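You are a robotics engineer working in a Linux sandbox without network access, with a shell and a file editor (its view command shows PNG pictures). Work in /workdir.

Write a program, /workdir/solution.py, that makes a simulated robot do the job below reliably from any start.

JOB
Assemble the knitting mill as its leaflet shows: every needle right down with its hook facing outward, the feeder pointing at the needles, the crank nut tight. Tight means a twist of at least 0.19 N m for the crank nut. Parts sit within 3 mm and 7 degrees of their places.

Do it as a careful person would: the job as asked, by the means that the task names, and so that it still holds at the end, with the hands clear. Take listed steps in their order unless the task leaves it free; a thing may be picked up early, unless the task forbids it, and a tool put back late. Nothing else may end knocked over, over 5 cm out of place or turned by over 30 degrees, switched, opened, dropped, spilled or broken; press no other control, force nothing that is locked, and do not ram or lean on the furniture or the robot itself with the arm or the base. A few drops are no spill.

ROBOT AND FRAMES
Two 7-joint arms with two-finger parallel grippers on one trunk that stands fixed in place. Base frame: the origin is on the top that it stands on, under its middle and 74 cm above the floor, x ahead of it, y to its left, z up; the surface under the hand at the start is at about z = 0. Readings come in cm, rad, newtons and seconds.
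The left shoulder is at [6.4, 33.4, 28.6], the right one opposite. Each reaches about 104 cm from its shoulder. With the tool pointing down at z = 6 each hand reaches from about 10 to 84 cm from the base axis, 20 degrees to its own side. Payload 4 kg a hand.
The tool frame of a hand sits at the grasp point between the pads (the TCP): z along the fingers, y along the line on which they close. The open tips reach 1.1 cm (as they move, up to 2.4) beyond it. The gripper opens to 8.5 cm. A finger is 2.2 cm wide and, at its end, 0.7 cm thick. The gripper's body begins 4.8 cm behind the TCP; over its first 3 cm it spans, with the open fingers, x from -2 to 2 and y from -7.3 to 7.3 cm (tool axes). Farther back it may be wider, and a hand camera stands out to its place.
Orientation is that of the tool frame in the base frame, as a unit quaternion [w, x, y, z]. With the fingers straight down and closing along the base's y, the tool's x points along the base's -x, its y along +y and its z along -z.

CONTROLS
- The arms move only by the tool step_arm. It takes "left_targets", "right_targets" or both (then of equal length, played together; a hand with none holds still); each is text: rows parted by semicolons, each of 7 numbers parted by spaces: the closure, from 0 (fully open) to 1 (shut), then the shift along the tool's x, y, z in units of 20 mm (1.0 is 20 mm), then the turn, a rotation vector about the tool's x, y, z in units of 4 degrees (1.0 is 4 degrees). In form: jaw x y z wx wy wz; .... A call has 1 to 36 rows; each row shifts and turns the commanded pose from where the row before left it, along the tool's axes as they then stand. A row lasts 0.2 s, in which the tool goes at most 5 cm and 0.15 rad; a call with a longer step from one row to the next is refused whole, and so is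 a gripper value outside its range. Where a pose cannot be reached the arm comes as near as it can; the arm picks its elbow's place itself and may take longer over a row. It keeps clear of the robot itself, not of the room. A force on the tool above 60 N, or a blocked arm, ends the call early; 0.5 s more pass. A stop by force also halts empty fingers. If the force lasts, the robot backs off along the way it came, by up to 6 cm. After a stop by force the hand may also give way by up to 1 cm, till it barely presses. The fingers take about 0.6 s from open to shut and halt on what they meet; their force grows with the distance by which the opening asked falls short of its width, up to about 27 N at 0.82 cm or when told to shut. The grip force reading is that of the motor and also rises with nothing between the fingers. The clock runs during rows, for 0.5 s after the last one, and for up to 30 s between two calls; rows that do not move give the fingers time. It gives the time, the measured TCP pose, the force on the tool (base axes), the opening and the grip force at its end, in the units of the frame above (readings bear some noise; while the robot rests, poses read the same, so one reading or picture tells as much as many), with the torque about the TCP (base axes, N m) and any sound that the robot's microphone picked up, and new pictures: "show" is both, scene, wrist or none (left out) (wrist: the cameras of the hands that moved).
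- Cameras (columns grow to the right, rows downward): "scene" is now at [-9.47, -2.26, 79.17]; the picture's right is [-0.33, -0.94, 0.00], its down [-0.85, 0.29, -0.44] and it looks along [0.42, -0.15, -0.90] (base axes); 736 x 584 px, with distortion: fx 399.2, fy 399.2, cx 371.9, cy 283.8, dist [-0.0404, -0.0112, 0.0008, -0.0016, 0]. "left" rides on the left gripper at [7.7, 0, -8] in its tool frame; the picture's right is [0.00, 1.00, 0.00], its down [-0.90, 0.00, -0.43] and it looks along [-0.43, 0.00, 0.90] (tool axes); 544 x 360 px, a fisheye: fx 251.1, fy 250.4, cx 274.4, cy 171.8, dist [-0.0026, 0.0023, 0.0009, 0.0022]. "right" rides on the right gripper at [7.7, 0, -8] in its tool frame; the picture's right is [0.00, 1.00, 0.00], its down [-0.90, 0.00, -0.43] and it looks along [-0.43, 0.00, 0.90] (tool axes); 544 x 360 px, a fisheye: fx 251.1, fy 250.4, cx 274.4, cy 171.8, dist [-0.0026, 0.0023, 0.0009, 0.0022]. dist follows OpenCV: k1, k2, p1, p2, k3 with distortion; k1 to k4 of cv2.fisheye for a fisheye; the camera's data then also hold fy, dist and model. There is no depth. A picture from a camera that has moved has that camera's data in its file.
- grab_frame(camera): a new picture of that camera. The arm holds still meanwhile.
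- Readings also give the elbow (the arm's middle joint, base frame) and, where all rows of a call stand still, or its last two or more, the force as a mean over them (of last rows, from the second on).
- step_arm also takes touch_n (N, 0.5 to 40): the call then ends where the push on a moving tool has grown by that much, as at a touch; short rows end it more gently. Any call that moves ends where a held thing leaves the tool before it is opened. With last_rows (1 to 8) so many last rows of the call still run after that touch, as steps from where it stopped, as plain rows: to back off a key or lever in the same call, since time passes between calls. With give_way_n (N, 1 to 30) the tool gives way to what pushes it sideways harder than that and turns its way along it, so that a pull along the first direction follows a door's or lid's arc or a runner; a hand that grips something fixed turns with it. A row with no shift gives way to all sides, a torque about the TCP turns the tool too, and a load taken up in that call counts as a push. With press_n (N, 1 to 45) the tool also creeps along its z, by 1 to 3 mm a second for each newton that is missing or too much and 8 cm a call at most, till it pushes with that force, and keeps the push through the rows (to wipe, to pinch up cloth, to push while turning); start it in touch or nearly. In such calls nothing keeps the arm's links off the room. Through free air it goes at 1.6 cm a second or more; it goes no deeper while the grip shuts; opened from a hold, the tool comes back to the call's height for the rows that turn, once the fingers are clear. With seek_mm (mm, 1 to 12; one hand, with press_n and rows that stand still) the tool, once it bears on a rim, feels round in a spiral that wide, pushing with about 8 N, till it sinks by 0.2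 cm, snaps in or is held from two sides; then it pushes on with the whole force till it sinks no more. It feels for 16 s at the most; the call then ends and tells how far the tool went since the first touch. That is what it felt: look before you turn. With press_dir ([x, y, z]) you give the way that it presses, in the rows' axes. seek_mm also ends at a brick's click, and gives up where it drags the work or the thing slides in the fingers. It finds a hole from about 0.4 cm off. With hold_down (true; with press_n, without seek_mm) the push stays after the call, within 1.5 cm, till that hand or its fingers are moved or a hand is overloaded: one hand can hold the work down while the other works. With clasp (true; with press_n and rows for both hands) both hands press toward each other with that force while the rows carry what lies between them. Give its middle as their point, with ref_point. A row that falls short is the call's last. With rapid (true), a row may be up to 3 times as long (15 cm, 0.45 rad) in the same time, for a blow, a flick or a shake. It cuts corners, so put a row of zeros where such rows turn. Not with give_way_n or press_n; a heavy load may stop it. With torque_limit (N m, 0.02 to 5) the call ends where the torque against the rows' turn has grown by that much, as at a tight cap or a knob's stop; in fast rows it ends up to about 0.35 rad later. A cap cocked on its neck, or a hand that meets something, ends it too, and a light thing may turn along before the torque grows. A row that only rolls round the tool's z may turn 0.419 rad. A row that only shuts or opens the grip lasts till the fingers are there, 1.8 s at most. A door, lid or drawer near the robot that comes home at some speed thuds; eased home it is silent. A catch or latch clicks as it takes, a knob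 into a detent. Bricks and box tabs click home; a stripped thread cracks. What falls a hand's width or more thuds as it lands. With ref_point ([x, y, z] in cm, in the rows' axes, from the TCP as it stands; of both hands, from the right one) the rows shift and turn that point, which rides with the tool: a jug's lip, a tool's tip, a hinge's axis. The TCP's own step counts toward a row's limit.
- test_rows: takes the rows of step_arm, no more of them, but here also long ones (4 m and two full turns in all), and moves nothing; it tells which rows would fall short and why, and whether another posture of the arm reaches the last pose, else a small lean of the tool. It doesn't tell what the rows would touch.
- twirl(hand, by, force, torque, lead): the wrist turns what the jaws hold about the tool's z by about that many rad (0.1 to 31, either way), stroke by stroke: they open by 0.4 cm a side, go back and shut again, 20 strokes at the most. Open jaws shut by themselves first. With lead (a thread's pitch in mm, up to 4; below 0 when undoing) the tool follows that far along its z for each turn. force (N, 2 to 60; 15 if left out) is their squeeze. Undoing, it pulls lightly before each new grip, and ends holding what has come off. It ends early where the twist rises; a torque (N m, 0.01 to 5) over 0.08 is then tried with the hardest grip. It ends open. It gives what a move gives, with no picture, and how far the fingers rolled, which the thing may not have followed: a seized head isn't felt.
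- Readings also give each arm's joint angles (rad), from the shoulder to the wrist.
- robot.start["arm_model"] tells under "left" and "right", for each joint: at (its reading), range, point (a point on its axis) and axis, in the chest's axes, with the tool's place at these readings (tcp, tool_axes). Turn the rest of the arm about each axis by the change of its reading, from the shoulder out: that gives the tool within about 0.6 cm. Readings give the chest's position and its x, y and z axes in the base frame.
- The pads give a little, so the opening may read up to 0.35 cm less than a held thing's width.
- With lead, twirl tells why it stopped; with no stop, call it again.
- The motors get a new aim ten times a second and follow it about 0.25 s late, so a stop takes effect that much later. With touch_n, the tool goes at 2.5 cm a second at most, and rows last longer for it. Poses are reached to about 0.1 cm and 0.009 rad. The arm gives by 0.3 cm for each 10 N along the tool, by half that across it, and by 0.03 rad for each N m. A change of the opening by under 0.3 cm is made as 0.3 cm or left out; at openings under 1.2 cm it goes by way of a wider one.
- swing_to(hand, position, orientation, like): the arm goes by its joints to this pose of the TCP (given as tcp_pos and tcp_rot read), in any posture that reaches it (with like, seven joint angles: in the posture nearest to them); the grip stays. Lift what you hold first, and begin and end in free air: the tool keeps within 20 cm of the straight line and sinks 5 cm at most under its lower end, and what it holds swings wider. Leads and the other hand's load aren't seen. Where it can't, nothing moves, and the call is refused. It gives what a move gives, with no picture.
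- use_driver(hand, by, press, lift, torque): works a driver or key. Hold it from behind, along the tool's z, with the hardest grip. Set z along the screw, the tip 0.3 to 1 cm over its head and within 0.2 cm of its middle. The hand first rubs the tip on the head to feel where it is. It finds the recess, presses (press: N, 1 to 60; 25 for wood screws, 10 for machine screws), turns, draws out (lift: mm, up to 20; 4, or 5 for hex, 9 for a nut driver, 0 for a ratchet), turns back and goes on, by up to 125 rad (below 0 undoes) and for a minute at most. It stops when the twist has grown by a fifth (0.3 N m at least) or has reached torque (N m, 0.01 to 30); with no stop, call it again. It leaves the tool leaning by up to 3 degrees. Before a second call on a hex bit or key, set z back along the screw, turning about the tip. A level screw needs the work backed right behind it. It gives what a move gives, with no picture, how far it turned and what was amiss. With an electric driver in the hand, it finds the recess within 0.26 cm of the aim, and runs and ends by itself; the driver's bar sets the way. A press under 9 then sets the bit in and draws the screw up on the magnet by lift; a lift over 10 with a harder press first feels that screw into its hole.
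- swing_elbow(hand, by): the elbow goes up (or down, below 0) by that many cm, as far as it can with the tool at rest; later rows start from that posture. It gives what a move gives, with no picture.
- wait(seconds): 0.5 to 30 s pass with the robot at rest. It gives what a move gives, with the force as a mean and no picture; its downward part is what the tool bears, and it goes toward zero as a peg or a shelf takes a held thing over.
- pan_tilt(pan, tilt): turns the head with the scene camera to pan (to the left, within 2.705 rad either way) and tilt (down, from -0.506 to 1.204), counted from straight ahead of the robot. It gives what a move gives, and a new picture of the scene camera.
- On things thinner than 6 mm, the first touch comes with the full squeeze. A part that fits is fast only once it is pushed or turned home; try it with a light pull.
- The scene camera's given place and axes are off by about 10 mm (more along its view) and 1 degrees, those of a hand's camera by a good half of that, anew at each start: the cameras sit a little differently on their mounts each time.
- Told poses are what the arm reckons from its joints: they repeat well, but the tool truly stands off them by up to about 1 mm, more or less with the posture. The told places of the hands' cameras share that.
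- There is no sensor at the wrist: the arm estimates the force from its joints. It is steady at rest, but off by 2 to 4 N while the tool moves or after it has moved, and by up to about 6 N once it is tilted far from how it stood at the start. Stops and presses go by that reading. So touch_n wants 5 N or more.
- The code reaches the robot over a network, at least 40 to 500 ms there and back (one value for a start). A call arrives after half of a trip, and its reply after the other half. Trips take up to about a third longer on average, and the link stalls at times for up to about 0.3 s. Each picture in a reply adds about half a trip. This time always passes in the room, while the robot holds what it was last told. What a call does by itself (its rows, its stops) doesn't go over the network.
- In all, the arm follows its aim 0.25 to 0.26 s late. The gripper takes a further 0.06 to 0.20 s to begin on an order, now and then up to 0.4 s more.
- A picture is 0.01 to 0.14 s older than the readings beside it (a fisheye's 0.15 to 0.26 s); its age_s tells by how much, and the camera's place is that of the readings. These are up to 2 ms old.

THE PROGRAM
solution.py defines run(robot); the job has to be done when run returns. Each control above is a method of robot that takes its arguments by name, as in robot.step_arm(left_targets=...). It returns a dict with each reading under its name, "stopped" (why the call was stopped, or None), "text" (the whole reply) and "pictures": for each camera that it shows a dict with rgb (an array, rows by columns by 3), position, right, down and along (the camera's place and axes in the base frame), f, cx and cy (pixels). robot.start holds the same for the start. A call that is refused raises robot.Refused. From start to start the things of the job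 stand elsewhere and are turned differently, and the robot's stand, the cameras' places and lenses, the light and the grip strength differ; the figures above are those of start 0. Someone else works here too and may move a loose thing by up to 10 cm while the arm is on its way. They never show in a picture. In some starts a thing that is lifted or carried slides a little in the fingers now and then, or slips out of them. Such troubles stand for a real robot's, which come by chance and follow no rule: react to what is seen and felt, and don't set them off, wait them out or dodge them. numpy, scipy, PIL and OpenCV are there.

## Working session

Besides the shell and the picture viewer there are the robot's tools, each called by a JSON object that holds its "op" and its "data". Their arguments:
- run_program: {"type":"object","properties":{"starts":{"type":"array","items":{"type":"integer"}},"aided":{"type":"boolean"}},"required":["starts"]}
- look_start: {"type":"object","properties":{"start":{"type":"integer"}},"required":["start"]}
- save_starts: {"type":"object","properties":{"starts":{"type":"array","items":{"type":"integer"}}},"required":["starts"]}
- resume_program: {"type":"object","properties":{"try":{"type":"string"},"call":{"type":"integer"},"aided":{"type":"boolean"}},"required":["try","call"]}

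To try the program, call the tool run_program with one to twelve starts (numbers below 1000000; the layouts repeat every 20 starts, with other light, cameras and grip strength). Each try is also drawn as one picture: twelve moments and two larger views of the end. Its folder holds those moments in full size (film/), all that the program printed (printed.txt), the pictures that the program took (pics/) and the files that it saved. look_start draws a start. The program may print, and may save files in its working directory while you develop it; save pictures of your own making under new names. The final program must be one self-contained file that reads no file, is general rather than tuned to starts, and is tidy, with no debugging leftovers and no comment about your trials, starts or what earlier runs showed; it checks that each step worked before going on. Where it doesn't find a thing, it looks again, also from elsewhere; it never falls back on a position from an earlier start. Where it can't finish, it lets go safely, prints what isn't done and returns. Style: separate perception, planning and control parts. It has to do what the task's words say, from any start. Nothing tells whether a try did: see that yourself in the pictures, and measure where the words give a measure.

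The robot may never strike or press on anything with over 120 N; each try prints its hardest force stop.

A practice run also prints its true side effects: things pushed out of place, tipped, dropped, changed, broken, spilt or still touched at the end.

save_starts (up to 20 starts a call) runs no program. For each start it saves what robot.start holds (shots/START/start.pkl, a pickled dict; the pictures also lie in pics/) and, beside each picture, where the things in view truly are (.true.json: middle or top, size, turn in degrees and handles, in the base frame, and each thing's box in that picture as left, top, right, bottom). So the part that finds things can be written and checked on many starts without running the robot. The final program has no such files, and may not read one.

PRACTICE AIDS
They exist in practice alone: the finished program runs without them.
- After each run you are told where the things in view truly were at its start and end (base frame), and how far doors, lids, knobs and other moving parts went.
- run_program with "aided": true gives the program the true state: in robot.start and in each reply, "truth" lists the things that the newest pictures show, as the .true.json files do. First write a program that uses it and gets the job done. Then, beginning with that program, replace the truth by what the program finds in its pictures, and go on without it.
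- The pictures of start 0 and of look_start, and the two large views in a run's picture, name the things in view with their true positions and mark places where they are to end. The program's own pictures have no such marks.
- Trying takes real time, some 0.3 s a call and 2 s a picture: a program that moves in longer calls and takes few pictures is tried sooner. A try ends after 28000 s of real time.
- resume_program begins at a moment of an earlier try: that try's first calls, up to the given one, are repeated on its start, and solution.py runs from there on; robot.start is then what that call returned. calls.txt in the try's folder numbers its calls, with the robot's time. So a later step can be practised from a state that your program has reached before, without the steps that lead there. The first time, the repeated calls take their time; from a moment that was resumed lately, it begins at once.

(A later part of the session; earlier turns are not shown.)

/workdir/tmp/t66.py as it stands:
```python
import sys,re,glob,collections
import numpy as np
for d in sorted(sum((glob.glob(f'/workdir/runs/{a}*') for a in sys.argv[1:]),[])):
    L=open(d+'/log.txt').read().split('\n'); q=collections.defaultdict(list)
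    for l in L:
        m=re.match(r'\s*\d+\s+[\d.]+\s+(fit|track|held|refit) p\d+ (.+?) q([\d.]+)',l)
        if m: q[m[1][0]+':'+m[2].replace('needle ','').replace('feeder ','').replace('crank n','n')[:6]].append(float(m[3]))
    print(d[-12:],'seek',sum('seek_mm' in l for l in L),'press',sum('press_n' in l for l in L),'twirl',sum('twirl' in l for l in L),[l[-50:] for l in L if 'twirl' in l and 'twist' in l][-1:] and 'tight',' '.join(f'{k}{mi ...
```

{"op": "run_program", "data": {"starts": [194,196,197,198,199,202,207]}}

```text
start 194: the program ran to its end; ended at 959 s after 383 calls; force stops 0; side effects: none; picture: runs/041_start194/film.png
truly, at the start (base frame, cm): cam ring middle [42.4, 27.4, 2.4], turned -96.0 degrees; needle cylinder middle [22.0, 28.6, 3.9], turned 55.0 degrees; mill needle middle [21.5, -24.9, 5.0], turned -90.0 degrees; mill needle middle [21.5, -29.9, 5.0], turned -90.0 degrees; mill needle middle [21.5, -34.9, 5.0], turned -90.0 degrees; mill needle middle [26.0, -24.9, 5.0], turned -90.0 degrees; mill needle middle [26.0, -29.9, 5.0], turned -90.0 degrees; mill needle middle [26.0, -34.9, 5.0], turned -90.0 degrees; mill needle middle [30.5, -24.9, 5.0], turned -90.0 degrees; mill needle middle [30.5, -29.9, 5.0], turned -90.0 degrees; mill needle middle [30.5, -34.9, 5.0], turned -90.0 degrees; mill needle middle [35.0, -24.9, 5.0], turned -90.0 degrees; mill needle middle [35.0, -29.9, 5.0], turned -90.0 degrees; mill needle middle [35.0, -34.9, 5.0], turned -90.0 degrees; feeder mast middle [46.0, 1.6, 6.0], turned -90.0 degrees; yarn feeder middle [46.0, -6.4, 1.7], turned -90.0 degrees
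truly, at the end (base frame, cm): cam ring middle [32.0, -1.4, 5.6], turned -157.0 degrees; needle cylinder middle [32.0, -1.4, 7.7], turned 90.0 degrees; mill needle middle [27.9, -3.7, 10.9], turned -151.0 degrees; mill needle middle [29.6, -5.5, 10.9], turned -120.0 degrees; mill needle middle [32.0, -6.1, 10.9], turned -90.0 degrees; mill needle middle [27.2, -1.3, 10.9], turned 179.0 degrees; mill needle middle [36.2, -3.8, 10.9], turned -30.0 degrees; mill needle middle [34.4, -5.5, 10.9], turned -60.0 degrees; mill needle middle [34.4, 2.8, 10.9], turned 60.0 degrees; mill needle middle [36.2, 1.1, 10.9], turned 30.0 degrees; mill needle middle [36.8, -1.4, 10.9], turned 0.0 degrees; mill needle middle [27.9, 1.1, 10.9], turned 150.0 degrees; mill needle middle [29.6, 2.8, 10.9], turned 120.0 degrees; mill needle middle [32.0, 3.5, 10.9], turned 90.0 degrees; feeder mast middle [32.0, 7.8, 9.2], turned -91.0 degrees; yarn feeder middle [32.0, 6.8, 13.4], turned -91.0 degrees
The knitting mill is assembled.
 383  959.0 END wall 1524s cpu 71s fitted 18 setbacks 0

start 196: the program ran to its end; ended at 906 s after 356 calls; force stops 0; side effects: none; picture: runs/041_start196/film.png
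truly, at the start (base frame, cm): cam ring middle [41.0, 24.5, 2.4], turned 112.0 degrees; needle cylinder middle [19.3, 18.3, 3.9], turned -174.0 degrees; mill needle middle [21.5, -29.9, 5.0], turned -90.0 degrees; mill needle middle [21.5, -34.9, 5.0], turned -90.0 degrees; mill needle middle [21.5, -39.9, 5.0], turned -90.0 degrees; mill needle middle [26.0, -29.9, 5.0], turned -90.0 degrees; mill needle middle [26.0, -34.9, 5.0], turned -90.0 degrees; mill needle middle [26.0, -39.9, 5.0], turned -90.0 degrees; mill needle middle [30.5, -29.9, 5.0], turned -90.0 degrees; mill needle middle [30.5, -34.9, 5.0], turned -90.0 degrees; mill needle middle [30.5, -39.9, 5.0], turned -90.0 degrees; mill needle middle [35.0, -29.9, 5.0], turned -90.0 degrees; mill needle middle [35.0, -34.9, 5.0], turned -90.0 degrees; mill needle middle [35.0, -39.9, 5.0], turned -90.0 degrees; feeder mast middle [46.0, -3.4, 6.0], turned -90.0 degrees; yarn feeder middle [46.0, -11.4, 1.7], turned -90.0 degrees
truly, at the end (base frame, cm): cam ring middle [32.0, -6.5, 5.6], turned 52.0 degrees; needle cylinder middle [32.0, -6.4, 7.7], turned 180.0 degrees; mill needle middle [29.6, -10.5, 10.9], turned -120.0 degrees; mill needle middle [32.0, -11.1, 10.9], turned -90.0 degrees; mill needle middle [34.4, -10.5, 10.9], turned -60.0 degrees; mill needle middle [27.8, -8.7, 10.9], turned -150.0 degrees; mill needle middle [36.1, -8.8, 10.9], turned -30.0 degrees; mill needle middle [36.8, -6.4, 10.9], turned 0.0 degrees; mill needle middle [27.2, -6.3, 10.9], turned 180.0 degrees; mill needle middle [36.2, -3.9, 10.9], turned 30.0 degrees; mill needle middle [32.0, -1.6, 10.9], turned 90.0 degrees; mill needle middle [27.9, -3.9, 10.9], turned 150.0 degrees; mill needle middle [34.4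, -2.2, 10.9], turned 60.0 degrees; mill needle middle [29.6, -2.2, 10.9], turned 120.0 degrees; feeder mast middle [32.0, 2.7, 9.2], turned -91.0 degrees; yarn feeder middle [32.0, 1.6, 13.4], turned -91.0 degrees
The knitting mill is assembled.
 356  905.6 END wall 1386s cpu 62s fitted 18 setbacks 0

start 197: the program ran to its end; ended at 906 s after 358 calls; force stops 0; side effects: none; picture: runs/041_start197/film.png
truly, at the start (base frame, cm): cam ring middle [39.7, 26.2, 2.4], turned -90.0 degrees; needle cylinder middle [24.3, 29.2, 3.9], turned 71.0 degrees; mill needle middle [21.5, -19.9, 5.0], turned -90.0 degrees; mill needle middle [21.5, -24.9, 5.0], turned -90.0 degrees; mill needle middle [21.5, -29.9, 5.0], turned -90.0 degrees; mill needle middle [26.0, -19.9, 5.0], turned -90.0 degrees; mill needle middle [26.0, -24.9, 5.0], turned -90.0 degrees; mill needle middle [26.0, -29.9, 5.0], turned -90.0 degrees; mill needle middle [30.5, -19.9, 5.0], turned -90.0 degrees; mill needle middle [30.5, -24.9, 5.0], turned -90.0 degrees; mill needle middle [30.5, -29.9, 5.0], turned -90.0 degrees; mill needle middle [35.0, -19.9, 5.0], turned -90.0 degrees; mill needle middle [35.0, -24.9, 5.0], turned -90.0 degrees; mill needle middle [35.0, -29.9, 5.0], turned -90.0 degrees; feeder mast middle [46.0, 6.6, 6.0], turned -90.0 degrees; yarn feeder middle [45.5, -2.3, 1.7], turned 151.0 degrees
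truly, at the end (base frame, cm): cam ring middle [32.0, 3.6, 5.6], turned -147.0 degrees; needle cylinder middle [32.0, 3.6, 7.7], turned 90.0 degrees; mill needle middle [34.4, -0.5, 10.9], turned -60.0 degrees; mill needle middle [29.5, -0.5, 10.9], turned -120.0 degrees; mill needle middle [31.9, -1.1, 10.9], turned -90.0 degrees; mill needle middle [36.8, 3.6, 10.9], turned 0.0 degrees; mill needle middle [36.1, 1.2, 10.9], turned -30.0 degrees; mill needle middle [27.8, 1.3, 10.9], turned -150.0 degrees; mill needle middle [34.4, 7.8, 10.9], turned 60.0 degrees; mill needle middle [27.2, 3.7, 10.9], turned 180.0 degrees; mill needle middle [36.1, 6.0, 10.9], turned 30.0 degrees; mill needle middle [29.6, 7.8, 10.9], turned 120.0 degrees; mill needle middle [27.9, 6.1, 10.9], turned 149.0 degrees; mill needle middle [32.0, 8.4, 10.9], turned 90.0 degrees; feeder mast middle [32.0, 12.8, 9.2], turned -90.0 degrees; yarn feeder middle [32.0, 11.7, 13.4], turned -90.0 degrees
The knitting mill is assembled.
 358  905.5 END wall 1474s cpu 66s fitted 18 setbacks 0

start 198: the program ran to its end; ended at 926 s after 377 calls; force stops 0; side effects: none; picture: runs/041_start198/film.png
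truly, at the start (base frame, cm): cam ring middle [37.3, 28.2, 2.4], turned 85.0 degrees; needle cylinder middle [21.5, 27.4, 3.9], turned -77.0 degrees; mill needle middle [16.5, -19.9, 5.0], turned -90.0 degrees; mill needle middle [16.5, -24.9, 5.0], turned -90.0 degrees; mill needle middle [16.5, -29.9, 5.0], turned -90.0 degrees; mill needle middle [21.0, -19.9, 5.0], turned -90.0 degrees; mill needle middle [21.0, -24.9, 5.0], turned -90.0 degrees; mill needle middle [21.0, -29.9, 5.0], turned -90.0 degrees; mill needle middle [25.5, -19.9, 5.0], turned -90.0 degrees; mill needle middle [25.5, -24.9, 5.0], turned -90.0 degrees; mill needle middle [25.5, -29.9, 5.0], turned -90.0 degrees; mill needle middle [30.0, -19.9, 5.0], turned -90.0 degrees; mill needle middle [30.0, -24.9, 5.0], turned -90.0 degrees; mill needle middle [30.0, -29.9, 5.0], turned -90.0 degrees; feeder mast middle [41.0, 6.6, 6.0], turned -90.0 degrees; yarn feeder middle [41.0, -1.4, 1.7], turned -90.0 degrees
truly, at the end (base frame, cm): cam ring middle [27.1, 3.6, 5.6], turned 56.0 degrees; needle cylinder middle [27.0, 3.6, 7.7], turned -90.0 degrees; mill needle middle [22.9, 1.3, 10.9], turned -150.0 degrees; mill needle middle [27.0, -1.1, 10.9], turned -90.0 degrees; mill needle middle [24.6, -0.5, 10.9], turned -120.0 degrees; mill needle middle [31.2, 6.0, 10.9], turned 30.0 degrees; mill needle middle [31.2, 1.3, 10.9], turned -30.0 degrees; mill needle middle [29.4, -0.5, 10.9], turned -60.0 degrees; mill needle middle [22.9, 6.1, 10.9], turned 149.0 degrees; mill needle middle [22.2, 3.7, 10.9], turned 180.0 degrees; mill needle middle [31.8, 3.6, 10.9], turned 0.0 degrees; mill needle middle [24.6, 7.8, 10.9], turned 120.0 degrees; mill needle middle [27.0, 8.4, 10.9],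 turned 90.0 degrees; mill needle middle [29.4, 7.8, 10.9], turned 60.0 degrees; feeder mast middle [27.0, 12.8, 9.2], turned -90.0 degrees; yarn feeder middle [27.0, 11.7, 13.4], turned -90.0 degrees
The knitting mill is assembled.
 377  926.1 END wall 1552s cpu 66s fitted 18 setbacks 0

start 199: the program ran to its end; ended at 963 s after 361 calls; force stops 0; side effects: none; picture: runs/041_start199/film.png
truly, at the start (base frame, cm): cam ring middle [41.8, 26.0, 2.4], turned -70.0 degrees; needle cylinder middle [20.5, 28.6, 3.9], turned -150.0 degrees; mill needle middle [21.5, -24.9, 5.0], turned -90.0 degrees; mill needle middle [21.5, -29.9, 5.0], turned -90.0 degrees; mill needle middle [21.5, -34.9, 5.0], turned -90.0 degrees; mill needle middle [26.0, -24.9, 5.0], turned -90.0 degrees; mill needle middle [26.0, -29.9, 5.0], turned -90.0 degrees; mill needle middle [26.0, -34.9, 5.0], turned -90.0 degrees; mill needle middle [30.5, -24.9, 5.0], turned -90.0 degrees; mill needle middle [30.5, -29.9, 5.0], turned -90.0 degrees; mill needle middle [30.5, -34.9, 5.0], turned -90.0 degrees; mill needle middle [35.0, -24.9, 5.0], turned -90.0 degrees; mill needle middle [35.0, -29.9, 5.0], turned -90.0 degrees; mill needle middle [35.0, -34.9, 5.0], turned -90.0 degrees; feeder mast middle [46.0, 1.6, 6.0], turned -90.0 degrees; yarn feeder middle [46.0, -6.5, 1.7], turned -90.0 degrees
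truly, at the end (base frame, cm): cam ring middle [32.0, -1.4, 5.6], turned -135.0 degrees; needle cylinder middle [32.0, -1.4, 7.7], turned 90.0 degrees; mill needle middle [27.9, -3.8, 10.9], turned -150.0 degrees; mill needle middle [29.6, -5.5, 10.9], turned -120.0 degrees; mill needle middle [32.0, -6.2, 10.9], turned -90.0 degrees; mill needle middle [36.8, -1.4, 10.9], turned 0.0 degrees; mill needle middle [36.2, -3.8, 10.9], turned -30.0 degrees; mill needle middle [34.4, -5.6, 10.9], turned -60.0 degrees; mill needle middle [27.2, -1.3, 10.9], turned 180.0 degrees; mill needle middle [34.4, 2.8, 10.9], turned 60.0 degrees; mill needle middle [36.2, 1.0, 10.9], turned 30.0 degrees; mill needle middle [29.6, 2.8, 10.9], turned 120.0 degrees; mill needle middle [27.9, 1.1, 10.9], turned 150.0 degrees; mill needle middle [32.0, 3.4, 10.9], turned 90.0 degrees; feeder mast middle [32.0, 7.8, 9.2], turned -89.0 degrees; yarn feeder middle [32.1, 6.7, 13.4], turned -89.0 degrees
The knitting mill is assembled.
 361  963.2 END wall 1565s cpu 64s fitted 18 setbacks 0

start 202: the program ran to its end; ended at 1024 s after 422 calls; force stops 0; side effects: none; picture: runs/041_start202/film.png
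truly, at the start (base frame, cm): cam ring middle [41.5, 25.1, 2.4], turned -90.0 degrees; needle cylinder middle [21.1, 29.2, 3.9], turned 61.0 degrees; mill needle middle [21.5, -19.9, 5.0], turned -90.0 degrees; mill needle middle [21.5, -24.9, 5.0], turned -90.0 degrees; mill needle middle [21.5, -29.9, 5.0], turned -90.0 degrees; mill needle middle [26.0, -19.9, 5.0], turned -90.0 degrees; mill needle middle [26.0, -24.9, 5.0], turned -90.0 degrees; mill needle middle [26.0, -29.9, 5.0], turned -90.0 degrees; mill needle middle [30.5, -19.9, 5.0], turned -90.0 degrees; mill needle middle [30.5, -24.9, 5.0], turned -90.0 degrees; mill needle middle [30.5, -29.9, 5.0], turned -90.0 degrees; mill needle middle [35.0, -19.9, 5.0], turned -90.0 degrees; mill needle middle [35.0, -24.9, 5.0], turned -90.0 degrees; mill needle middle [35.0, -29.9, 5.0], turned -90.0 degrees; feeder mast middle [46.0, 6.6, 6.0], turned -90.0 degrees; yarn feeder middle [46.0, -1.4, 1.7], turned -90.0 degrees
truly, at the end (base frame, cm): cam ring middle [32.1, 3.6, 5.6], turned -154.0 degrees; needle cylinder middle [32.1, 3.6, 7.7], turned 90.0 degrees; mill needle middle [34.4, -0.6, 10.9], turned -60.0 degrees; mill needle middle [29.6, -0.5, 10.9], turned -120.0 degrees; mill needle middle [32.0, -1.2, 10.9], turned -90.0 degrees; mill needle middle [36.9, 3.6, 10.9], turned 0.0 degrees; mill needle middle [36.2, 1.2, 10.9], turned -30.0 degrees; mill needle middle [27.9, 1.2, 10.9], turned -150.0 degrees; mill needle middle [34.5, 7.8, 10.9], turned 60.0 degrees; mill needle middle [27.3, 3.6, 10.9], turned 180.0 degrees; mill needle middle [36.2, 6.0, 10.9], turned 30.0 degrees; mill needle middle [29.7, 7.8, 10.9], turned 119.0 degrees; mill needle middle [27.9, 6.0, 10.9],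 turned 149.0 degrees; mill needle middle [32.1, 8.4, 10.9], turned 89.0 degrees; feeder mast middle [32.0, 12.8, 9.2], turned -90.0 degrees; yarn feeder middle [32.0, 11.7, 13.4], turned -90.0 degrees
The knitting mill is assembled.
 422 1023.6 END wall 1676s cpu 71s fitted 18 setbacks 0

start 207: the program ran to its end; ended at 1433 s after 496 calls; force stops 0; side effects: none; picture: runs/041_start207/film.png
truly, at the start (base frame, cm): cam ring middle [46.4, 23.0, 2.4], turned 74.0 degrees; needle cylinder middle [24.0, 23.7, 3.9], turned 77.0 degrees; mill needle middle [21.5, -29.9, 5.0], turned -90.0 degrees; mill needle middle [21.5, -34.9, 5.0], turned -90.0 degrees; mill needle middle [21.5, -39.9, 5.0], turned -90.0 degrees; mill needle middle [26.0, -29.9, 5.0], turned -90.0 degrees; mill needle middle [26.0, -34.9, 5.0], turned -90.0 degrees; mill needle middle [26.0, -39.9, 5.0], turned -90.0 degrees; mill needle middle [30.5, -29.9, 5.0], turned -90.0 degrees; mill needle middle [30.5, -34.9, 5.0], turned -90.0 degrees; mill needle middle [30.5, -39.9, 5.0], turned -90.0 degrees; mill needle middle [35.0, -29.9, 5.0], turned -90.0 degrees; mill needle middle [35.0, -34.9, 5.0], turned -90.0 degrees; mill needle middle [35.0, -39.9, 5.0], turned -90.0 degrees; feeder mast middle [46.0, -3.4, 6.0], turned -90.0 degrees; yarn feeder middle [48.2, -9.0, 1.7], turned 161.0 degrees
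truly, at the end (base frame, cm): cam ring middle [32.1, -6.4, 5.6], turned 17.0 degrees; needle cylinder middle [32.1, -6.3, 7.7], turned 0.0 degrees; mill needle middle [29.7, -10.4, 10.9], turned -120.0 degrees; mill needle middle [32.1, -11.0, 10.9], turned -90.0 degrees; mill needle middle [34.5, -10.4, 10.9], turned -60.0 degrees; mill needle middle [27.3, -6.2, 10.9], turned 180.0 degrees; mill needle middle [36.2, -8.6, 10.9], turned -30.0 degrees; mill needle middle [36.9, -6.3, 10.9], turned 0.0 degrees; mill needle middle [34.5, -2.1, 10.9], turned 60.0 degrees; mill needle middle [36.2, -3.8, 10.9], turned 30.0 degrees; mill needle middle [27.9, -3.8, 10.9], turned 150.0 degrees; mill needle middle [32.1, -1.5, 10.9], turned 90.0 degrees; mill needle middle [27.9, -8.6, 10.9], turned -150.0 degrees; mill needle middle [29.7, -2.1, 10.9], turned 120.0 degrees; feeder mast middle [32.0, 2.9, 9.2], turned -90.0 degrees; yarn feeder middle [32.0, 1.7, 13.4], turned -90.0 degrees
Trying again: the fingers lost the nut.
Trying again: the needle slipped out of the fingers.
Trying again: the needle slipped out of the fingers.
The knitting mill is assembled.
 496 1432.7 END wall 2248s cpu 96s fitted 18 setbacks 3
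```

```bash
cd /workdir && python tmp/t66.py 041_start194 041_start196 041_start197 041_start198 041_start199 041_start202 041_start207 2>&1 | cut -c1-260; grep -n -i -E "setback|twirl|lost|slipped" runs/041_start207/log.txt | cut -c1-260 | head -40
```

```text
041_start194 seek 0 press 18 twirl 5 tight t:base0.50 f:needle0.48 h:mast0.45 r:yarn f0.31 f:yarn f0.45
041_start196 seek 0 press 18 twirl 5 tight h:needle0.44 h:mast0.55 f:yarn f0.46
041_start197 seek 0 press 21 twirl 5 tight r:cylind0.14 t:rack0.46 f:needle0.59 h:mast0.59 f:yarn f0.47
041_start198 seek 0 press 25 twirl 5 tight t:base0.59 t:rack0.53 f:needle0.48 f:yarn f0.57
041_start199 seek 0 press 18 twirl 6 tight r:cam ri0.24 t:rack0.54 f:needle0.44 h:needle0.20 h:mast0.58 f:yarn f0.49
041_start202 seek 0 press 28 twirl 5 tight t:rack0.37 h:needle0.24 h:mast0.56
041_start207 seek 1 press 29 twirl 7 tight f:needle0.55 h:needle0.53 h:mast0.57 f:yarn f0.57
206: 109  288.0    . twirl r {'by': 9, 'torque': 0.3} [32.01 -19.21 8.90] F[-1 -1 1] op3.76  ['fingers rolled: 9.006']
208: 111  324.6    . twirl r {'by': 9, 'torque': 0.3} [31.91 -19.24 8.92] F[-1 -1 1] op3.76  ['fingers rolled: 9.006']
210: 113  370.7    . twirl r {'by': 9, 'torque': 0.3} [31.95 -19.25 8.93] F[0 0 1] op3.76  ['fingers rolled: 9.006']
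212: 115  416.4    . twirl r {'by': 9, 'torque': 0.3} [31.90 -19.21 9.05] F[-0 -1 1] op3.8  ['fingers rolled: 9.006']
214: 117  479.1    . twirl r {'by': 9, 'torque': 0.3} [29.79 -19.25 8.68] F[-2 0 2] op0.0 the grip shut on nothing ['fingers rolled: 6.44']
215: 117  479.1 SETBACK the fingers lost the nut
222: 123  547.2    . twirl r {'by': 9, 'torque': 0.3} [32.08 -19.08 9.33] F[0 -1 1] op3.68  ['fingers rolled: 9.006']
224: 125  633.7    . twirl r {'by': 9, 'torque': 0.3} [32.11 -19.01 9.19] F[-0 0 2] op3.8 the twist at the wrist rose to the torque asked for ['fingers rolled: 5.201']
457: 273  920.2 SETBACK the needle slipped out of the fingers
512: 316 1009.8 SETBACK the needle slipped out of the fingers
```

View /workdir/runs/041_start207/film.png

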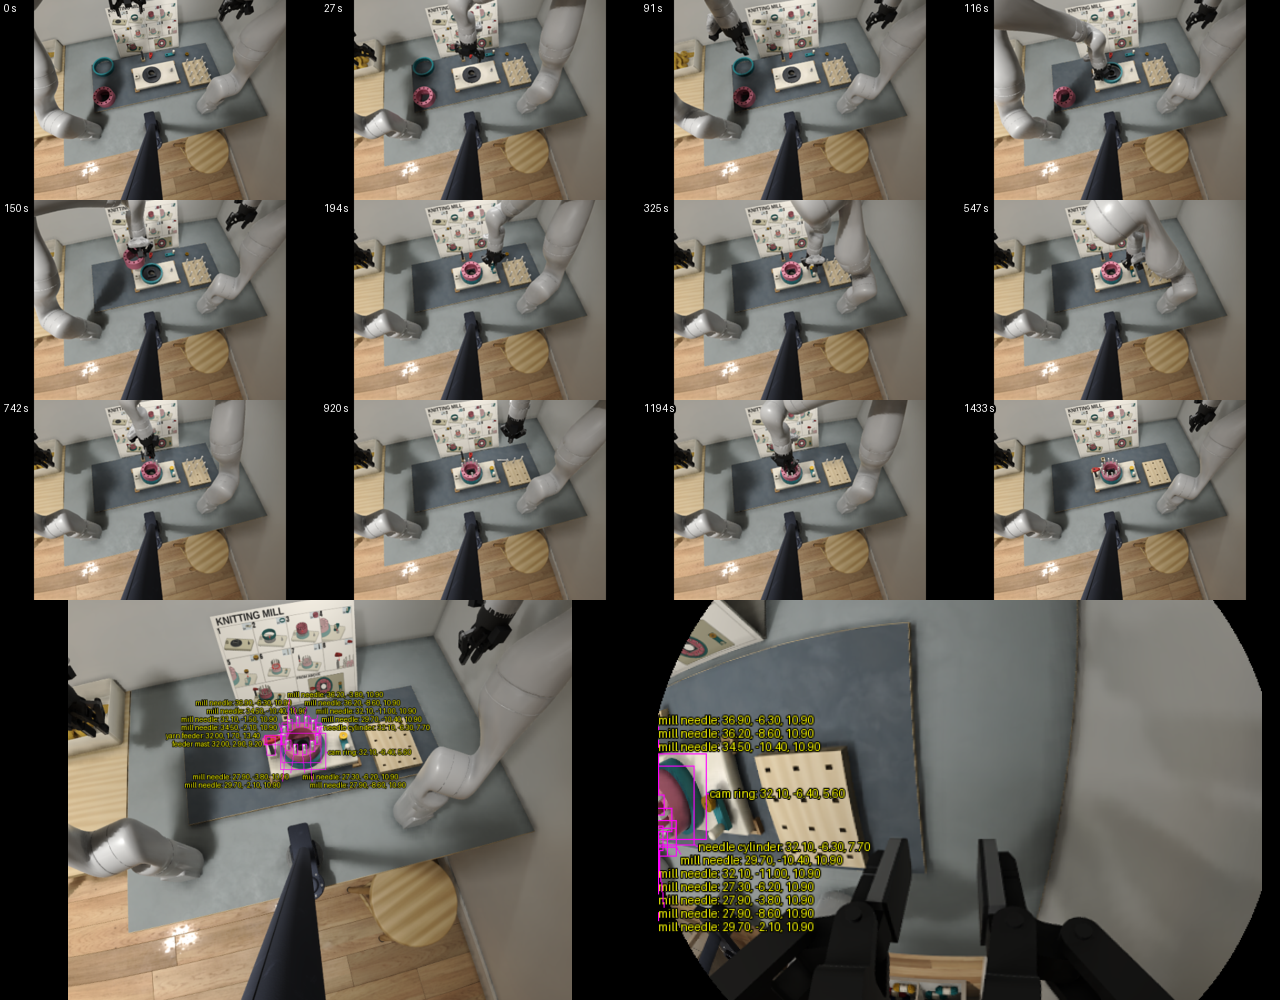

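```bash
cd /workdir && W=200 ./lg 041_start207 100 128 all; sed -n 105,127p runs/041_start207/calls.txt | cut -c1-200; cat tmp/debug_addon.py | head -80
```

```text
100 held p24 crank nut q0.94 n64 (31.99 -19.22 10.99 y30.1 t0.5) d[0 0 .02 -.15 .46 0]
100 track p24 crank q0.60 n131 (31.91 -19.20 5.15 y-178.2 t0.0) d[-.13 0 0 0 0 1.50]
101 . step_ r  [31.86 -19.26 11.33] F[-1 -1 1] op2.48  
102 . step_ r {'press_n': 10} [31.91 -19.23 9.74] F[-1 2 7] op2.48  
103 . step_ r  [31.90 -19.23 9.73] F[-1 -0 1] op3.08  
104 . step_ r  [31.90 -19.26 15.54] F[0 -1 1] op3.08  
105 fit p25 crank nut q0.89 n57 (31.86 -19.15 6.87 y31.8 t0.5) d[-.05 .05 .06 -.52 -.09 0]
106 . step_ r  [31.90 -19.27 15.51] F[0 -1 1] op3.6  
107 . step_ r  [31.82 -19.15 12.07] F[-1 0 2] op3.6  
108 . step_ r {'touch_n': 8} [31.88 -19.18 9.06] F[-1 0 1] op3.6  
109 . twirl r {'by': 9, 'torque': .3} [32.01 -19.21 8.90] F[-1 -1 1] op3.76  ['fingers rolled: 9.006']
110 . step_ r  [31.99 -19.24 9.08] F[-1 -0 1] op3.76  
111 . twirl r {'by': 9, 'torque': .3} [31.91 -19.24 8.92] F[-1 -1 1] op3.76  ['fingers rolled: 9.006']
112 . step_ r  [31.91 -19.20 9.12] F[-1 -1 1] op3.76  
113 . twirl r {'by': 9, 'torque': .3} [31.95 -19.25 8.93] F[0 0 1] op3.76  ['fingers rolled: 9.006']
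114 . step_ r  [31.98 -19.23 9.15] F[0 0 1] op3.76  
115 . twirl r {'by': 9, 'torque': .3} [31.90 -19.21 9.05] F[-0 -1 1] op3.8  ['fingers rolled: 9.006']
116 . step_ r  [31.94 -19.23 9.16] F[-0 -0 1] op3.8  
117 . twirl r {'by': 9, 'torque': .3} [29.79 -19.25 8.68] F[-2 0 2] op0.0 the grip shut on nothing ['fingers rolled: 6.44']
117 SETBACK the fingers lost the nut
117 == CHECKPOINT recover
118 . step_ r  [29.79 -19.25 8.67] F[-1 0 1] op3.08  
119 . step_ r  [29.77 -19.27 18.10] F[-0 -1 1] op3.08  
120 . step_ r  [29.78 -19.27 18.09] F[-0 -1 1] op3.6  
121 . step_ r  [31.91 -19.19 12.08] F[0 -0 1] op3.6  
122 . step_ r {'touch_n': 8} [31.92 -19.17 9.13] F[-0 -0 2] op3.6  
123 . twirl r {'by': 9, 'torque': .3} [32.08 -19.08 9.33] F[0 -1 1] op3.68  ['fingers rolled: 9.006']
124 . step_ r  [32.05 -19.09 9.11] F[0 -1 2] op3.68  
125 . twirl r {'by': 9, 'torque': .3} [32.11 -19.01 9.19] F[-0 0 2] op3.8 the twist at the wrist rose to the torque asked for ['fingers rolled: 5.201']
126 . step_ r  [32.07 -19.03 15.20] F[-0 0 1] op3.8  
126 == CHECKPOINT step 4 needle
126 plan needle 2 right w0.9 lean20 at [21.9 -34.9 9.2] cam[.9 -.0] to cyl [5 0] seat0/0
127 . step_ r  [32.07 -19.04 15.21] F[-0 0 1] op2.08  
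128 . swing r  [21.87 -34.92 15.17] F[-0 -0 0] op2.08  
105 236.6 s grab_frame
106 237.8 s step_arm
107 239.1 s step_arm
108 241.4 s step_arm
109 288.0 s twirl
110 289.1 s step_arm
111 324.6 s twirl
112 325.8 s step_arm
113 370.7 s twirl
114 371.8 s step_arm
115 416.4 s twirl
116 417.6 s step_arm
117 479.1 s twirl
118 480.5 s step_arm
119 482.2 s step_arm
120 483.4 s step_arm
121 484.9 s step_arm
122 487.2 s step_arm
123 547.2 s twirl
124 548.4 s step_arm
125 633.7 s twirl
126 635.2 s step_arm
127 636.9 s step_arm


# ---------------------------------------------------------------- development only
import pickle as _pk, base64 as _b64, time as _time, traceback as _tb
_RESUME = None
_STOP_AFTER = 99
_STEPS = list(STEPS); _LOG = []; _FITS = []; _CK = {}
_S = {'call': 0, 'pic': 0, 'depth': 0, 'time': 0.0}
def _show(p): return '(%.2f %.2f %.2f y%.1f t%.1f)' % (*p[:3, 3], yaw_of(p), tilt_of(p))
def _v(v, n=2): return '[' + ' '.join(f'{x:.{n}f}' for x in v) + ']'
def _log(s): _LOG.append(f"{_S['call']:4d} {_S['time']:6.1f} {s}")
class _Proxy:
    def __init__(s, r): s._r = r; s.start = r.start; s.Refused = r.Refused
    def __getattr__(s, name):
        f = getattr(s._r, name)
        def g(**k):
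            try: r = f(**k)
            except s._r.Refused as e:
                _S['call'] += 1; _log(f'   . {name} REFUSED {e}'); raise
            _S['call'] += 1; _S['time'] = r.get('time', _S['time'])
            side = k.get('hand') or k.get('camera') or ('left' if 'left_targets' in k else 'right')
            if name in ('grab_frame', 'pan_tilt'): _S['pic'] += 1; _log(f"   . pic {_S['pic']} {side if name == 'grab_frame' else 'scene'}")
            else:
                o = {a: b for a, b in k.items() if a in ('touch_n', 'press_n', 'seek_mm', 'by', 'torque')}
                snd = [l for l in r['text'].split('\n') if 'sound' in l.lower() or 'microphone' in l.lower() or 'rolled' in l]
                _log(f"   . {name[:5]} {side[0]} {o or ''} {_v(r[side+'_tcp_pos'])} F{_v(r[side+'_force'],0)} op{r[side+'_opening']} {(r['stopped'] or '')[:70]} {snd or ''}")
            return r
        return g
def _body(b): return (b.part.name if b.part is not MAST_IN_HOLDER else 'MIH', b.place)
_PARTS = {p.name: p for p in list(globals().values()) if isinstance(p, Part) and p is not MAST_IN_HOLDER}; _PARTS['MIH'] = MAST_IN_HOLDER
_View_init = View.__init__
def _vi(s, *a, **k): _View_init(s, *a, **k); s.index = _S['pic']
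View.__init__ = _vi
_look = Arm.look
def _lk(s):
    v = _look(s); job = _S['job']
    _FITS.append(dict(kind='view', pic=v.index, call=_S['call'], side=s.side, camera=v.camera, gains=s.gains, tool=v.tool, opening=s.opening, base=job.scene.base,
                      things={n: _body(b) for n, b in job.scene.things.items()}, load=_body(s.load) if s.load else None, contact=s.contact))
    return v
Arm.look = _lk
_fit = fit
def _wrap_fit(name):
    f = globals()[name]
    def g(view, *a, **k):
        _S['depth'] += 1; t = _time.process_time()
        try: r = f(view, *a, **k)
        finally: _S['depth'] -= 1
        if isinstance(view, list): view = view[-1]
        if _S['depth'] == 0:
            if name == 'track': part, guess = a[0][a[1]]
            elif name == 'refit': part, guess = a[1], a[2]
            elif name == 'sight_base': part, guess = BASE, a[0]
            elif name == 'held': part, guess = a[0].part, view.tool @ a[0].place
            elif name == 'fit': part, guess = a[0], a[1]
            else: part, guess = a[0], None
            for x in (r if isinstance(r, list) else [r]):
                if name == 'held':
                    if x is None: _log(' held NONE'); continue
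                    q = _fit([view], part, x, [], (0.001,) * 6, reaches=(1.5,)); x = q._replace(place=x)
                d = ''
                if guess is not None:
                    ax = view.tool @ a[1] if name == 'held' else pose(guess[:3, 3])
                    d = 'd' + _v(untwist(inverse(ax) @ x.place @ inverse(guess) @ ax))
                _log(f' {name} p{view.index} {part.name} q{x.quality:.2f} n{x.count} {_show(x.place)} {d} {_time.process_time()-t:.1f}s')
                _FITS.append(dict(kind=name, pic=view.index, part=_body(Body(part, x.place))[0], place=x.place, guess=guess, q=x.quality))
            if isinstance(r, list) and not r and view.index > 8: _log(f' {name} p{view.index} {part.name} none')
        return r
    globals()[name] = g
for _n in _WRAPPED if '_WRAPPED' in globals() else ('fit', 'track', 'held', 'find', 'refit', 'sight_base', 'find_fallen'):
    if _n in globals(): _wrap_fit(_n)
def _wrap2(name):
    f = globals()[name]
    def g(views, *a):
        _S['depth'] += 1; t = _time.process_time()
        try: r = f(views, *a)
        finally: _S['depth'] -= 1
        part = a[0] if name == 'find_strays' else a[1]; L = r if isinstance(r, list) else [] if r is None else [r]
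        _log(f' {name} p{views[0].index} {part.name} ' + ' '.join(_v(apply(x, part.middle), 1) + 'up' + _v(x[2, :3], 1) + 'x' + _v(x[:2, 0], 1) for x in L[:3]) + f' {_time.process_time()-t:.0f}s')
        _FITS.append(dict(kind=name, pic=views[0].index, pics=[v.index for v in views], part=part.name, arg=a[2], result=r, place=L[0] if L else np.eye(4)))
        return r
```

```bash
cd /workdir && cat src/d_planning.py
```

```text
# ======================================================================================
# Planning
# ======================================================================================

Grasp = namedtuple("Grasp", "tool contact width effort")
Plan = namedtuple("Plan", "cost arm grasp seat")
# Zones are the bounds of the room and then the robot's own body, all drawn generously.
Obstacles = namedtuple("Obstacles", "things zones")

TAKING_GAP = 1.2
RELEASING_GAP = 0.62


class Chain:
    """An arm's joints."""

    def __init__(self, model, chest):
        self.rest, self.limits = np.array(model["at"]), np.array(model["range"])
        self.points = apply(chest, model["point"])
        self.axes = unit(np.array(model["axis"]) @ chest[:3, :3].T)
        self.tool = chest @ from_axes(model["tool_axes"], model["tcp"])
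        self.shoulder = self.points[1]

    def forward(self, joints):
        """The tool's pose, and a point on each joint's axis with its direction."""
        rotation, offset, points, axes = np.eye(3), np.zeros(3), [], []
        for point, axis, angle in zip(self.points, self.axes, joints - self.rest):
            points.append(rotation @ point + offset)
            axes.append(rotation @ axis)
            rotation = rotation @ cv2.Rodrigues(angle * axis)[0]
            offset = points[-1] - rotation @ point
        moved = pose(offset)
        moved[:3, :3] = rotation
        return moved @ self.tool, np.array(points), np.array(axes)

    def elbow_up(self, tool):
        """Joint angles with the elbow on top that come roughly to a pose."""
        joints = np.array([0, 0.4, 0, 1.6, 0, 1.14, 0])
        _, points, axes = self.forward(joints)
        now, then = points[5] - points[0], apply(tool, [0, 0, -31]) - points[0]
        joints[0] = np.arctan2(np.cross(now, then)[2], now[:2] @ then[:2]) * axes[0, 2]
        joints[6] = np.radians(yaw_of(tool @ inverse(self.forward(joints)[0]))) * axes[6, 2]
        return joints

    def solve(self, tool, near=None):
        """Joint angles for a pose: near given ones, else with the elbow on top. None if there are
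        none well within the joints' ranges."""
        joints = self.elbow_up(tool) if near is None else np.array(near, float)
        free = [0, 1, 3, 4, 5, 6] if near is None else list(range(7))
        for _ in range(20):
            frame, points, axes = self.forward(joints)
            rotation = cv2.Rodrigues(tool[:3, :3] @ frame[:3, :3].T)[0].ravel()
            error = np.r_[tool[:3, 3] - frame[:3, 3], 30 * rotation]
            if np.abs(error).max() < 0.05:
                joints = wrap(joints, 2 * np.pi)
                return joints if self.spare(joints).min() > 0.05 else None
            slopes = np.c_[np.cross(axes, frame[:3, 3] - points), 30 * axes].T[:, free]
            step = slopes.T @ np.linalg.solve(slopes @ slopes.T + np.eye(6), error)
            joints[free] += step * min(1.0, 0.6 / np.abs(step).max())
        return None

    def spare(self, joints):
        return np.minimum(joints - self.limits[:, 0], self.limits[:, 1] - joints)

    def forearm(self, joints):
        return link(*self.forward(joints)[1][[3, 5]])

    def bodies(self, joints, opening):
        tool, points, _ = self.forward(joints)
        return [*hand(tool, opening), link(points[1], points[3]), self.forearm(joints)]


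def steep(tool):
    """Whether the fingers point downward enough to be worth a thought."""
    return tilt_of(tool) > 132


def strain(arm, tool, opening, obstacles):
    """How awkward it is to bring the hand straight down to a pose (inf if it can't be done), and
    the joint angles there."""
    joints = arm.chain.solve(tool) if steep(tool) else None
    if joints is None or arm.chain.solve(raised(tool, 8), joints) is None:
        return np.inf, joints
    least = np.inf
    for rise in (0, 2.5, 7):
        tips, wrist = hand(raised(tool, rise), opening)
        least = min(least, room([wrist], obstacles.things), room([tips, wrist], obstacles.zones))
        if least < 0.8 or room([tips], obstacles.things) < 0.06:
            return np.inf, joints
    tightness = np.maximum(1 - arm.chain.spare(joints) / 0.25, 0).sum()
    reach = np.linalg.norm(tool[:2, 3] - arm.chain.shoulder[:2])
    return tightness + max(3 - least, 0) + reach / 30 + max(reach - 55, 0) / 3, joints


def grasps(pinches, leans):
    """The tool's poses in a part's frame that hold it."""
    found = []
    for grip, flip, lean in product(pinches, (0, 180), leans):
        contact = grip.frame @ turn(z=flip) @ turn(y=lean)
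        bite = (grip.bite - 1.1 * abs(np.sin(np.radians(lean)))) / np.cos(np.radians(lean))
        tool = contact @ shift(z=bite - tip_reach(grip.width))
        found.append(Grasp(tool, contact, grip.width, grip.effort + abs(lean) / 8))
    return found


def best_plan(body, seats, options):
    """The easiest way to take a body to one of the seats. Each option is an arm with a grasp, the
    cost of choosing them and what is in that arm's way."""
    best = Plan(np.inf, None, None, None)
    order = sorted(range(len(seats)), key=lambda index: angle_between(body.place, seats[index]))
    for effort, arm, grasp, obstacles in sorted(options, key=lambda option: option[0]):
        if effort + 1.5 >= best.cost:
            break
        around = Obstacles([*obstacles.things, body], obstacles.zones)
        cost, before = strain(arm, body.place @ grasp.tool, grasp.width + TAKING_GAP, around)
        for index in order:
            if effort + cost + 0.8 + angle_between(body.place, seats[index]) / 150 >= best.cost:
                break
            tool = seats[index] @ grasp.tool
            more, after = strain(arm, tool, grasp.width + RELEASING_GAP, obstacles)
            if more < np.inf:
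                total = effort + cost + more + np.abs(after - before).max() / 2.6
                best = min(best, Plan(total, arm, grasp, index), key=lambda plan: plan.cost)
    return best if best.arm else None


def carried(tool, opening, load):
    return hand(tool, opening) + ([Body(load.part, tool @ load.place)] if load else [])


def crossing(arm, target, obstacles):
    """The poses above the hand and above the target between which the joints can swing freely,
    and the joint angles at the second; None if there is no such height."""
    now = carried(arm.aim, arm.opening, arm.load)
    margins = [1.2] * len(obstacles.things) + [min(1.2, room(now, [zone]) - 0.5)
                                               for zone in obstacles.zones]

    def free(joints):
        bodies = carried(arm.chain.forward(joints)[0], arm.opening, arm.load)
        return (all(room(bodies, [obstacle]) > margin
                    for obstacle, margin in zip(chain(*obstacles), margins))
                and room([arm.chain.forearm(joints)], obstacles.zones[:1]) > -1)

    heights = np.arange(arm.aim[2, 3] + 1, 37, 1) if arm.load else range(12, 37, 3)
    for band in [(height, np.inf) for height in (0, *heights)] + [(21, 21)]:
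        ends = [raised(end, np.clip(end[2, 3], *band) - end[2, 3]) for end in (arm.aim, target)]
        first, last = arm.chain.solve(ends[0], arm.joints), arm.chain.solve(ends[1])
        first = arm.joints if first is None and distance(ends[0], arm.aim) < 0.1 else first
        if first is None or last is None:
            continue
        path = list(np.linspace(first, last, 3 + int(np.abs(last - first).max() / 0.06)))
        if all(map(free, path[::4] + path[2::4] + path[1::2])):
            return *ends, last
    return None


def stairs(arm, target, obstacles):
    """Poses on a load's way to a target, each the last that it reaches without being lifted."""
    last = arm.chain.solve(target)
    stops, before = [arm.aim], arm.aim
    for joints in [] if last is None else np.linspace(arm.joints, last, 30):
        tool = arm.chain.forward(joints)[0]
        tool[2, 3] = before[2, 3]
        while room(carried(tool, arm.opening, arm.load), obstacles.things) < 1.7:
            tool = raised(tool, 0.5)
        if tool[2, 3] > before[2, 3] and np.linalg.norm((before - stops[-1])[:2, 3]) > 4:
            stops.append(before)
        before = tool
    return stops[1:]


def stations(arm, point, eye, yaws, obstacles):
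    """By yaw, the poses from which the hand, pointing down, has a point in view, each with its
    joint angles. The camera is then so far to the side of the point and so high above it."""
    found = {}
    for yaw in yaws:
        tool = pose(point, yaw) @ DOWN @ shift(eye[0] - 7.7, 0, 8 - eye[1])
        joints = arm.chain.solve(tool)
        if joints is not None and room(hand(tool, WIDE_OPEN), chain(*obstacles)) > 2:
            found[yaw] = tool, joints
    return found


def vantage(arm, point, away, obstacles):
    """A pose from which the arm can look at a point, with the least turn of its joints."""
    eye = 0.26 * away, 0.97 * away
    choices = stations(arm, point, eye, range(0, 360, 45), obstacles).values()
    return min(choices, key=lambda choice: np.abs(choice[1] - arm.joints).max(), default=[None])[0]


def circuit(arm, point, eye, obstacles):
    """Three poses from which the arm can look at a point, if possible a quarter turn apart."""
    places, choices = stations(arm, point, eye, range(0, 360, 30), obstacles), []
    for first, way in product(places, (90, -90, 60, -60, 30, -30)):
        yaws = [(first + index * way) % 360 for index in range(3)]
        if all(yaw in places for yaw in yaws):
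            path = [arm.joints] + [places[yaw][1] for yaw in yaws]
            choices.append((np.abs(np.diff(path, axis=0)).max(1).sum() - abs(way), yaws))
    return [places[yaw][0] for yaw in min(choices)[1]] if choices else []


def hover(arm, goal, host, focus, clearance, obstacles):
    """The pose near a goal from which the camera sees enough of the host, around a focus, past
    the held part. It lies at least the clearance above the goal."""
    marks = apply(host.place, host.part.edges(apply(inverse(host.place), focus + 20 * UP), 0.25)[0])
    marks = marks[np.argsort(np.linalg.norm(marks - focus, axis=1))[:150]]
    backward = unit(-goal[:3, 0] * [1, 1, 0])
    choices = []
    for back, rise in product((0, 2.5, 5, 8), (0, 2, 5)):
        tool = pose(back * backward) @ raised(goal, clearance + rise)
        bodies = carried(tool, arm.opening, arm.load)
        if back and (room(bodies, chain(*obstacles)) < 0.6 or arm.chain.solve(tool) is None):
            continue
        eye = (tool @ arm.mount)[:3, 3]
        open_view = unhidden(marks, eye, obstacles.things)
        share = unhidden(marks[open_view], eye, bodies[::2], 0.1).sum() / max(open_view.sum(), 1)
        choices.append((10 * max(0.7 - share, 0) + (back + rise) / 10, back, rise, tool))
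    return min(choices)[3]
```

```bash
cd /workdir && sed -n 80,140p tmp/debug_addon.py | cut -c1-220; for r in runs/04[01]*; do echo -n "$r "; grep twirl $r/log.txt | awk '{printf "%s%s ", $5, ""}'| cut -c1-3 | tr -d '\n'; awk '{t=$2; if ($4=="twirl") printf " %.0f", t-p; p=t}' $r/calls.txt; grep twirl $r/log.txt | head -1 | grep -o '\[[-0-9. ]*\]' | head -1; done
```

```text
        return r
    globals()[name] = g
_wrap2('find_strays'); _wrap2('confirm')
_cm = camera_mount
def camera_mount(v, s, m):
    r = _cm(v, s, m); _log(f' mount d{_v(untwist(inverse(m) @ r[0]))} base {_show(r[1])} misfit {r[2]:.1f}'); return r
_plan = Assembly.plan
def _pl(s, name, step, *a, **k):
    t = _time.process_time(); r = _plan(s, name, step, *a, **k); tool = s.scene[name].place @ r[1].tool
    _log(f'plan {name} {r[0].side} w{r[1].width} lean{180-tilt_of(tool):.0f} at {_v(tool[:3,3],1)} cam{_v(tool[:2,0],1)} to {r[2].host.name} {_v(r[3][:2,3],0)} seat{yaw_of(r[3]):.0f}/{tilt_of(r[3]):.0f} {_time.process_ti
Assembly.plan = _pl
_SB = Setback.__init__
def _sb(s, *a): _SB(s, *a); _log(f'SETBACK {a[0]}')
Setback.__init__ = _sb
def _state(job):
    seats = {n: [(i, j) for i, st in enumerate(_STEPS) for j, x in enumerate(st.seats) if x is seat][0] for n, seat in job.fitted.items()}
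    return dict(S={k: _S[k] for k in ('call', 'pic', 'time')}, base=job.scene.base, things={n: _body(b) for n, b in job.scene.things.items()}, fitted=seats, taken=set(job.taken), tight=job.nut_tight, current=job.current,
                start=_S['start'], arms=[dict(mount=a.mount, gains=a.gains, aim=a.aim, closure=a.closure, width=a.width, contact=a.contact, load=_body(a.load) if a.load else None) for a in job.arms])
_mount = Assembly.mount
class _Stop(BaseException): pass
def _mt(s, step):
    _CK[_S['call']] = _state(s); _log(f'== CHECKPOINT step {len(s.fitted)} {step.part.name}')
    if len(s.fitted) >= _STOP_AFTER: raise _Stop()
    return _mount(s, step)
Assembly.mount = _mt
_rec = Assembly.recover
def _rc(s, *a):
    _CK[_S['call']] = _state(s); _log('== CHECKPOINT recover'); return _rec(s, *a)
Assembly.recover = _rc
_init = Assembly.__init__
def _in(s, robot):
    _S['job'] = s; now = robot.start
    if _RESUME:
        st = _pk.loads(_b64.b64decode(_RESUME)); robot.start = st['start']
    _S['start'] = {k: v for k, v in robot.start.items() if k != 'pictures'}
    _S['start']['pictures'] = {c: {k: v for k, v in p.items() if k != 'rgb'} for c, p in robot.start['pictures'].items()}
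    _init(s, robot)
    if _RESUME:
        _S.update(st['S']); s.scene.base = st['base']; s.scene.things = {n: Body(_PARTS[p], x) for n, (p, x) in st['things'].items()}
        s.fitted = {n: _STEPS[i].seats[j] for n, (i, j) in st['fitted'].items()}
        for a, d in zip(s.arms, st['arms']):
            a.__dict__.update(d); a.reading = now
            if a.load: a.load = Body(_PARTS[a.load[0]], a.load[1])
        s.survey = lambda: None; s.find_base = lambda: s.scene.base; s.taken = st.get('taken', set(s.fitted)); s.nut_tight = st.get('tight', len(s.fitted) > 3); s.current = st.get('current')
Assembly.__init__ = _in
_run = run
def run(robot):
    t = _time.time()
    try: _run(_Proxy(robot))
    except _Stop: pass
    except Exception: e = _tb.format_exc(); _log(e); print(e[-120:])
    finally:
        _CK[_S['call']] = _state(_S['job'])
        _log(f'END wall {_time.time()-t:.0f}s cpu {_time.process_time():.0f}s')
        open('log.txt', 'w').write('\n'.join(_LOG) + '\n'); _pk.dump(dict(fits=_FITS, ck=_CK), open('debug.pkl', 'wb'))
        print(_LOG[-1], 'fitted', len(_S['job'].fitted), 'setbacks', sum('SETBACK' in l for l in _LOG))
runs/040_start185 l l 45 36 44 44 26[31.98 5.74 8.91]
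runs/040_start193 r r 36 45 46 36 46[26.94 -9.20 9.02]
runs/040_start203 r r 36 45 44 35 25[32.00 -9.20 8.88]
runs/041_start194 r r 46 35 44 45 70[31.87 -14.18 8.92]
runs/041_start196 r r 46 36 45 45 26[31.94 -19.18 9.02]
runs/041_start197 r r 35 45 36 45 35[31.96 -9.26 8.96]
runs/041_start198 r r 35 46 35 45 25[26.90 -9.20 8.91]
runs/041_start199 r r 46 36 44 45 60 26[32.00 -14.30 8.92]
runs/041_start202 r r 46 45 45 36 25[32.13 -9.39 9.05]
runs/041_start207 r r 47 36 45 45 62 60 85[32.01 -19.21 8.90]
```

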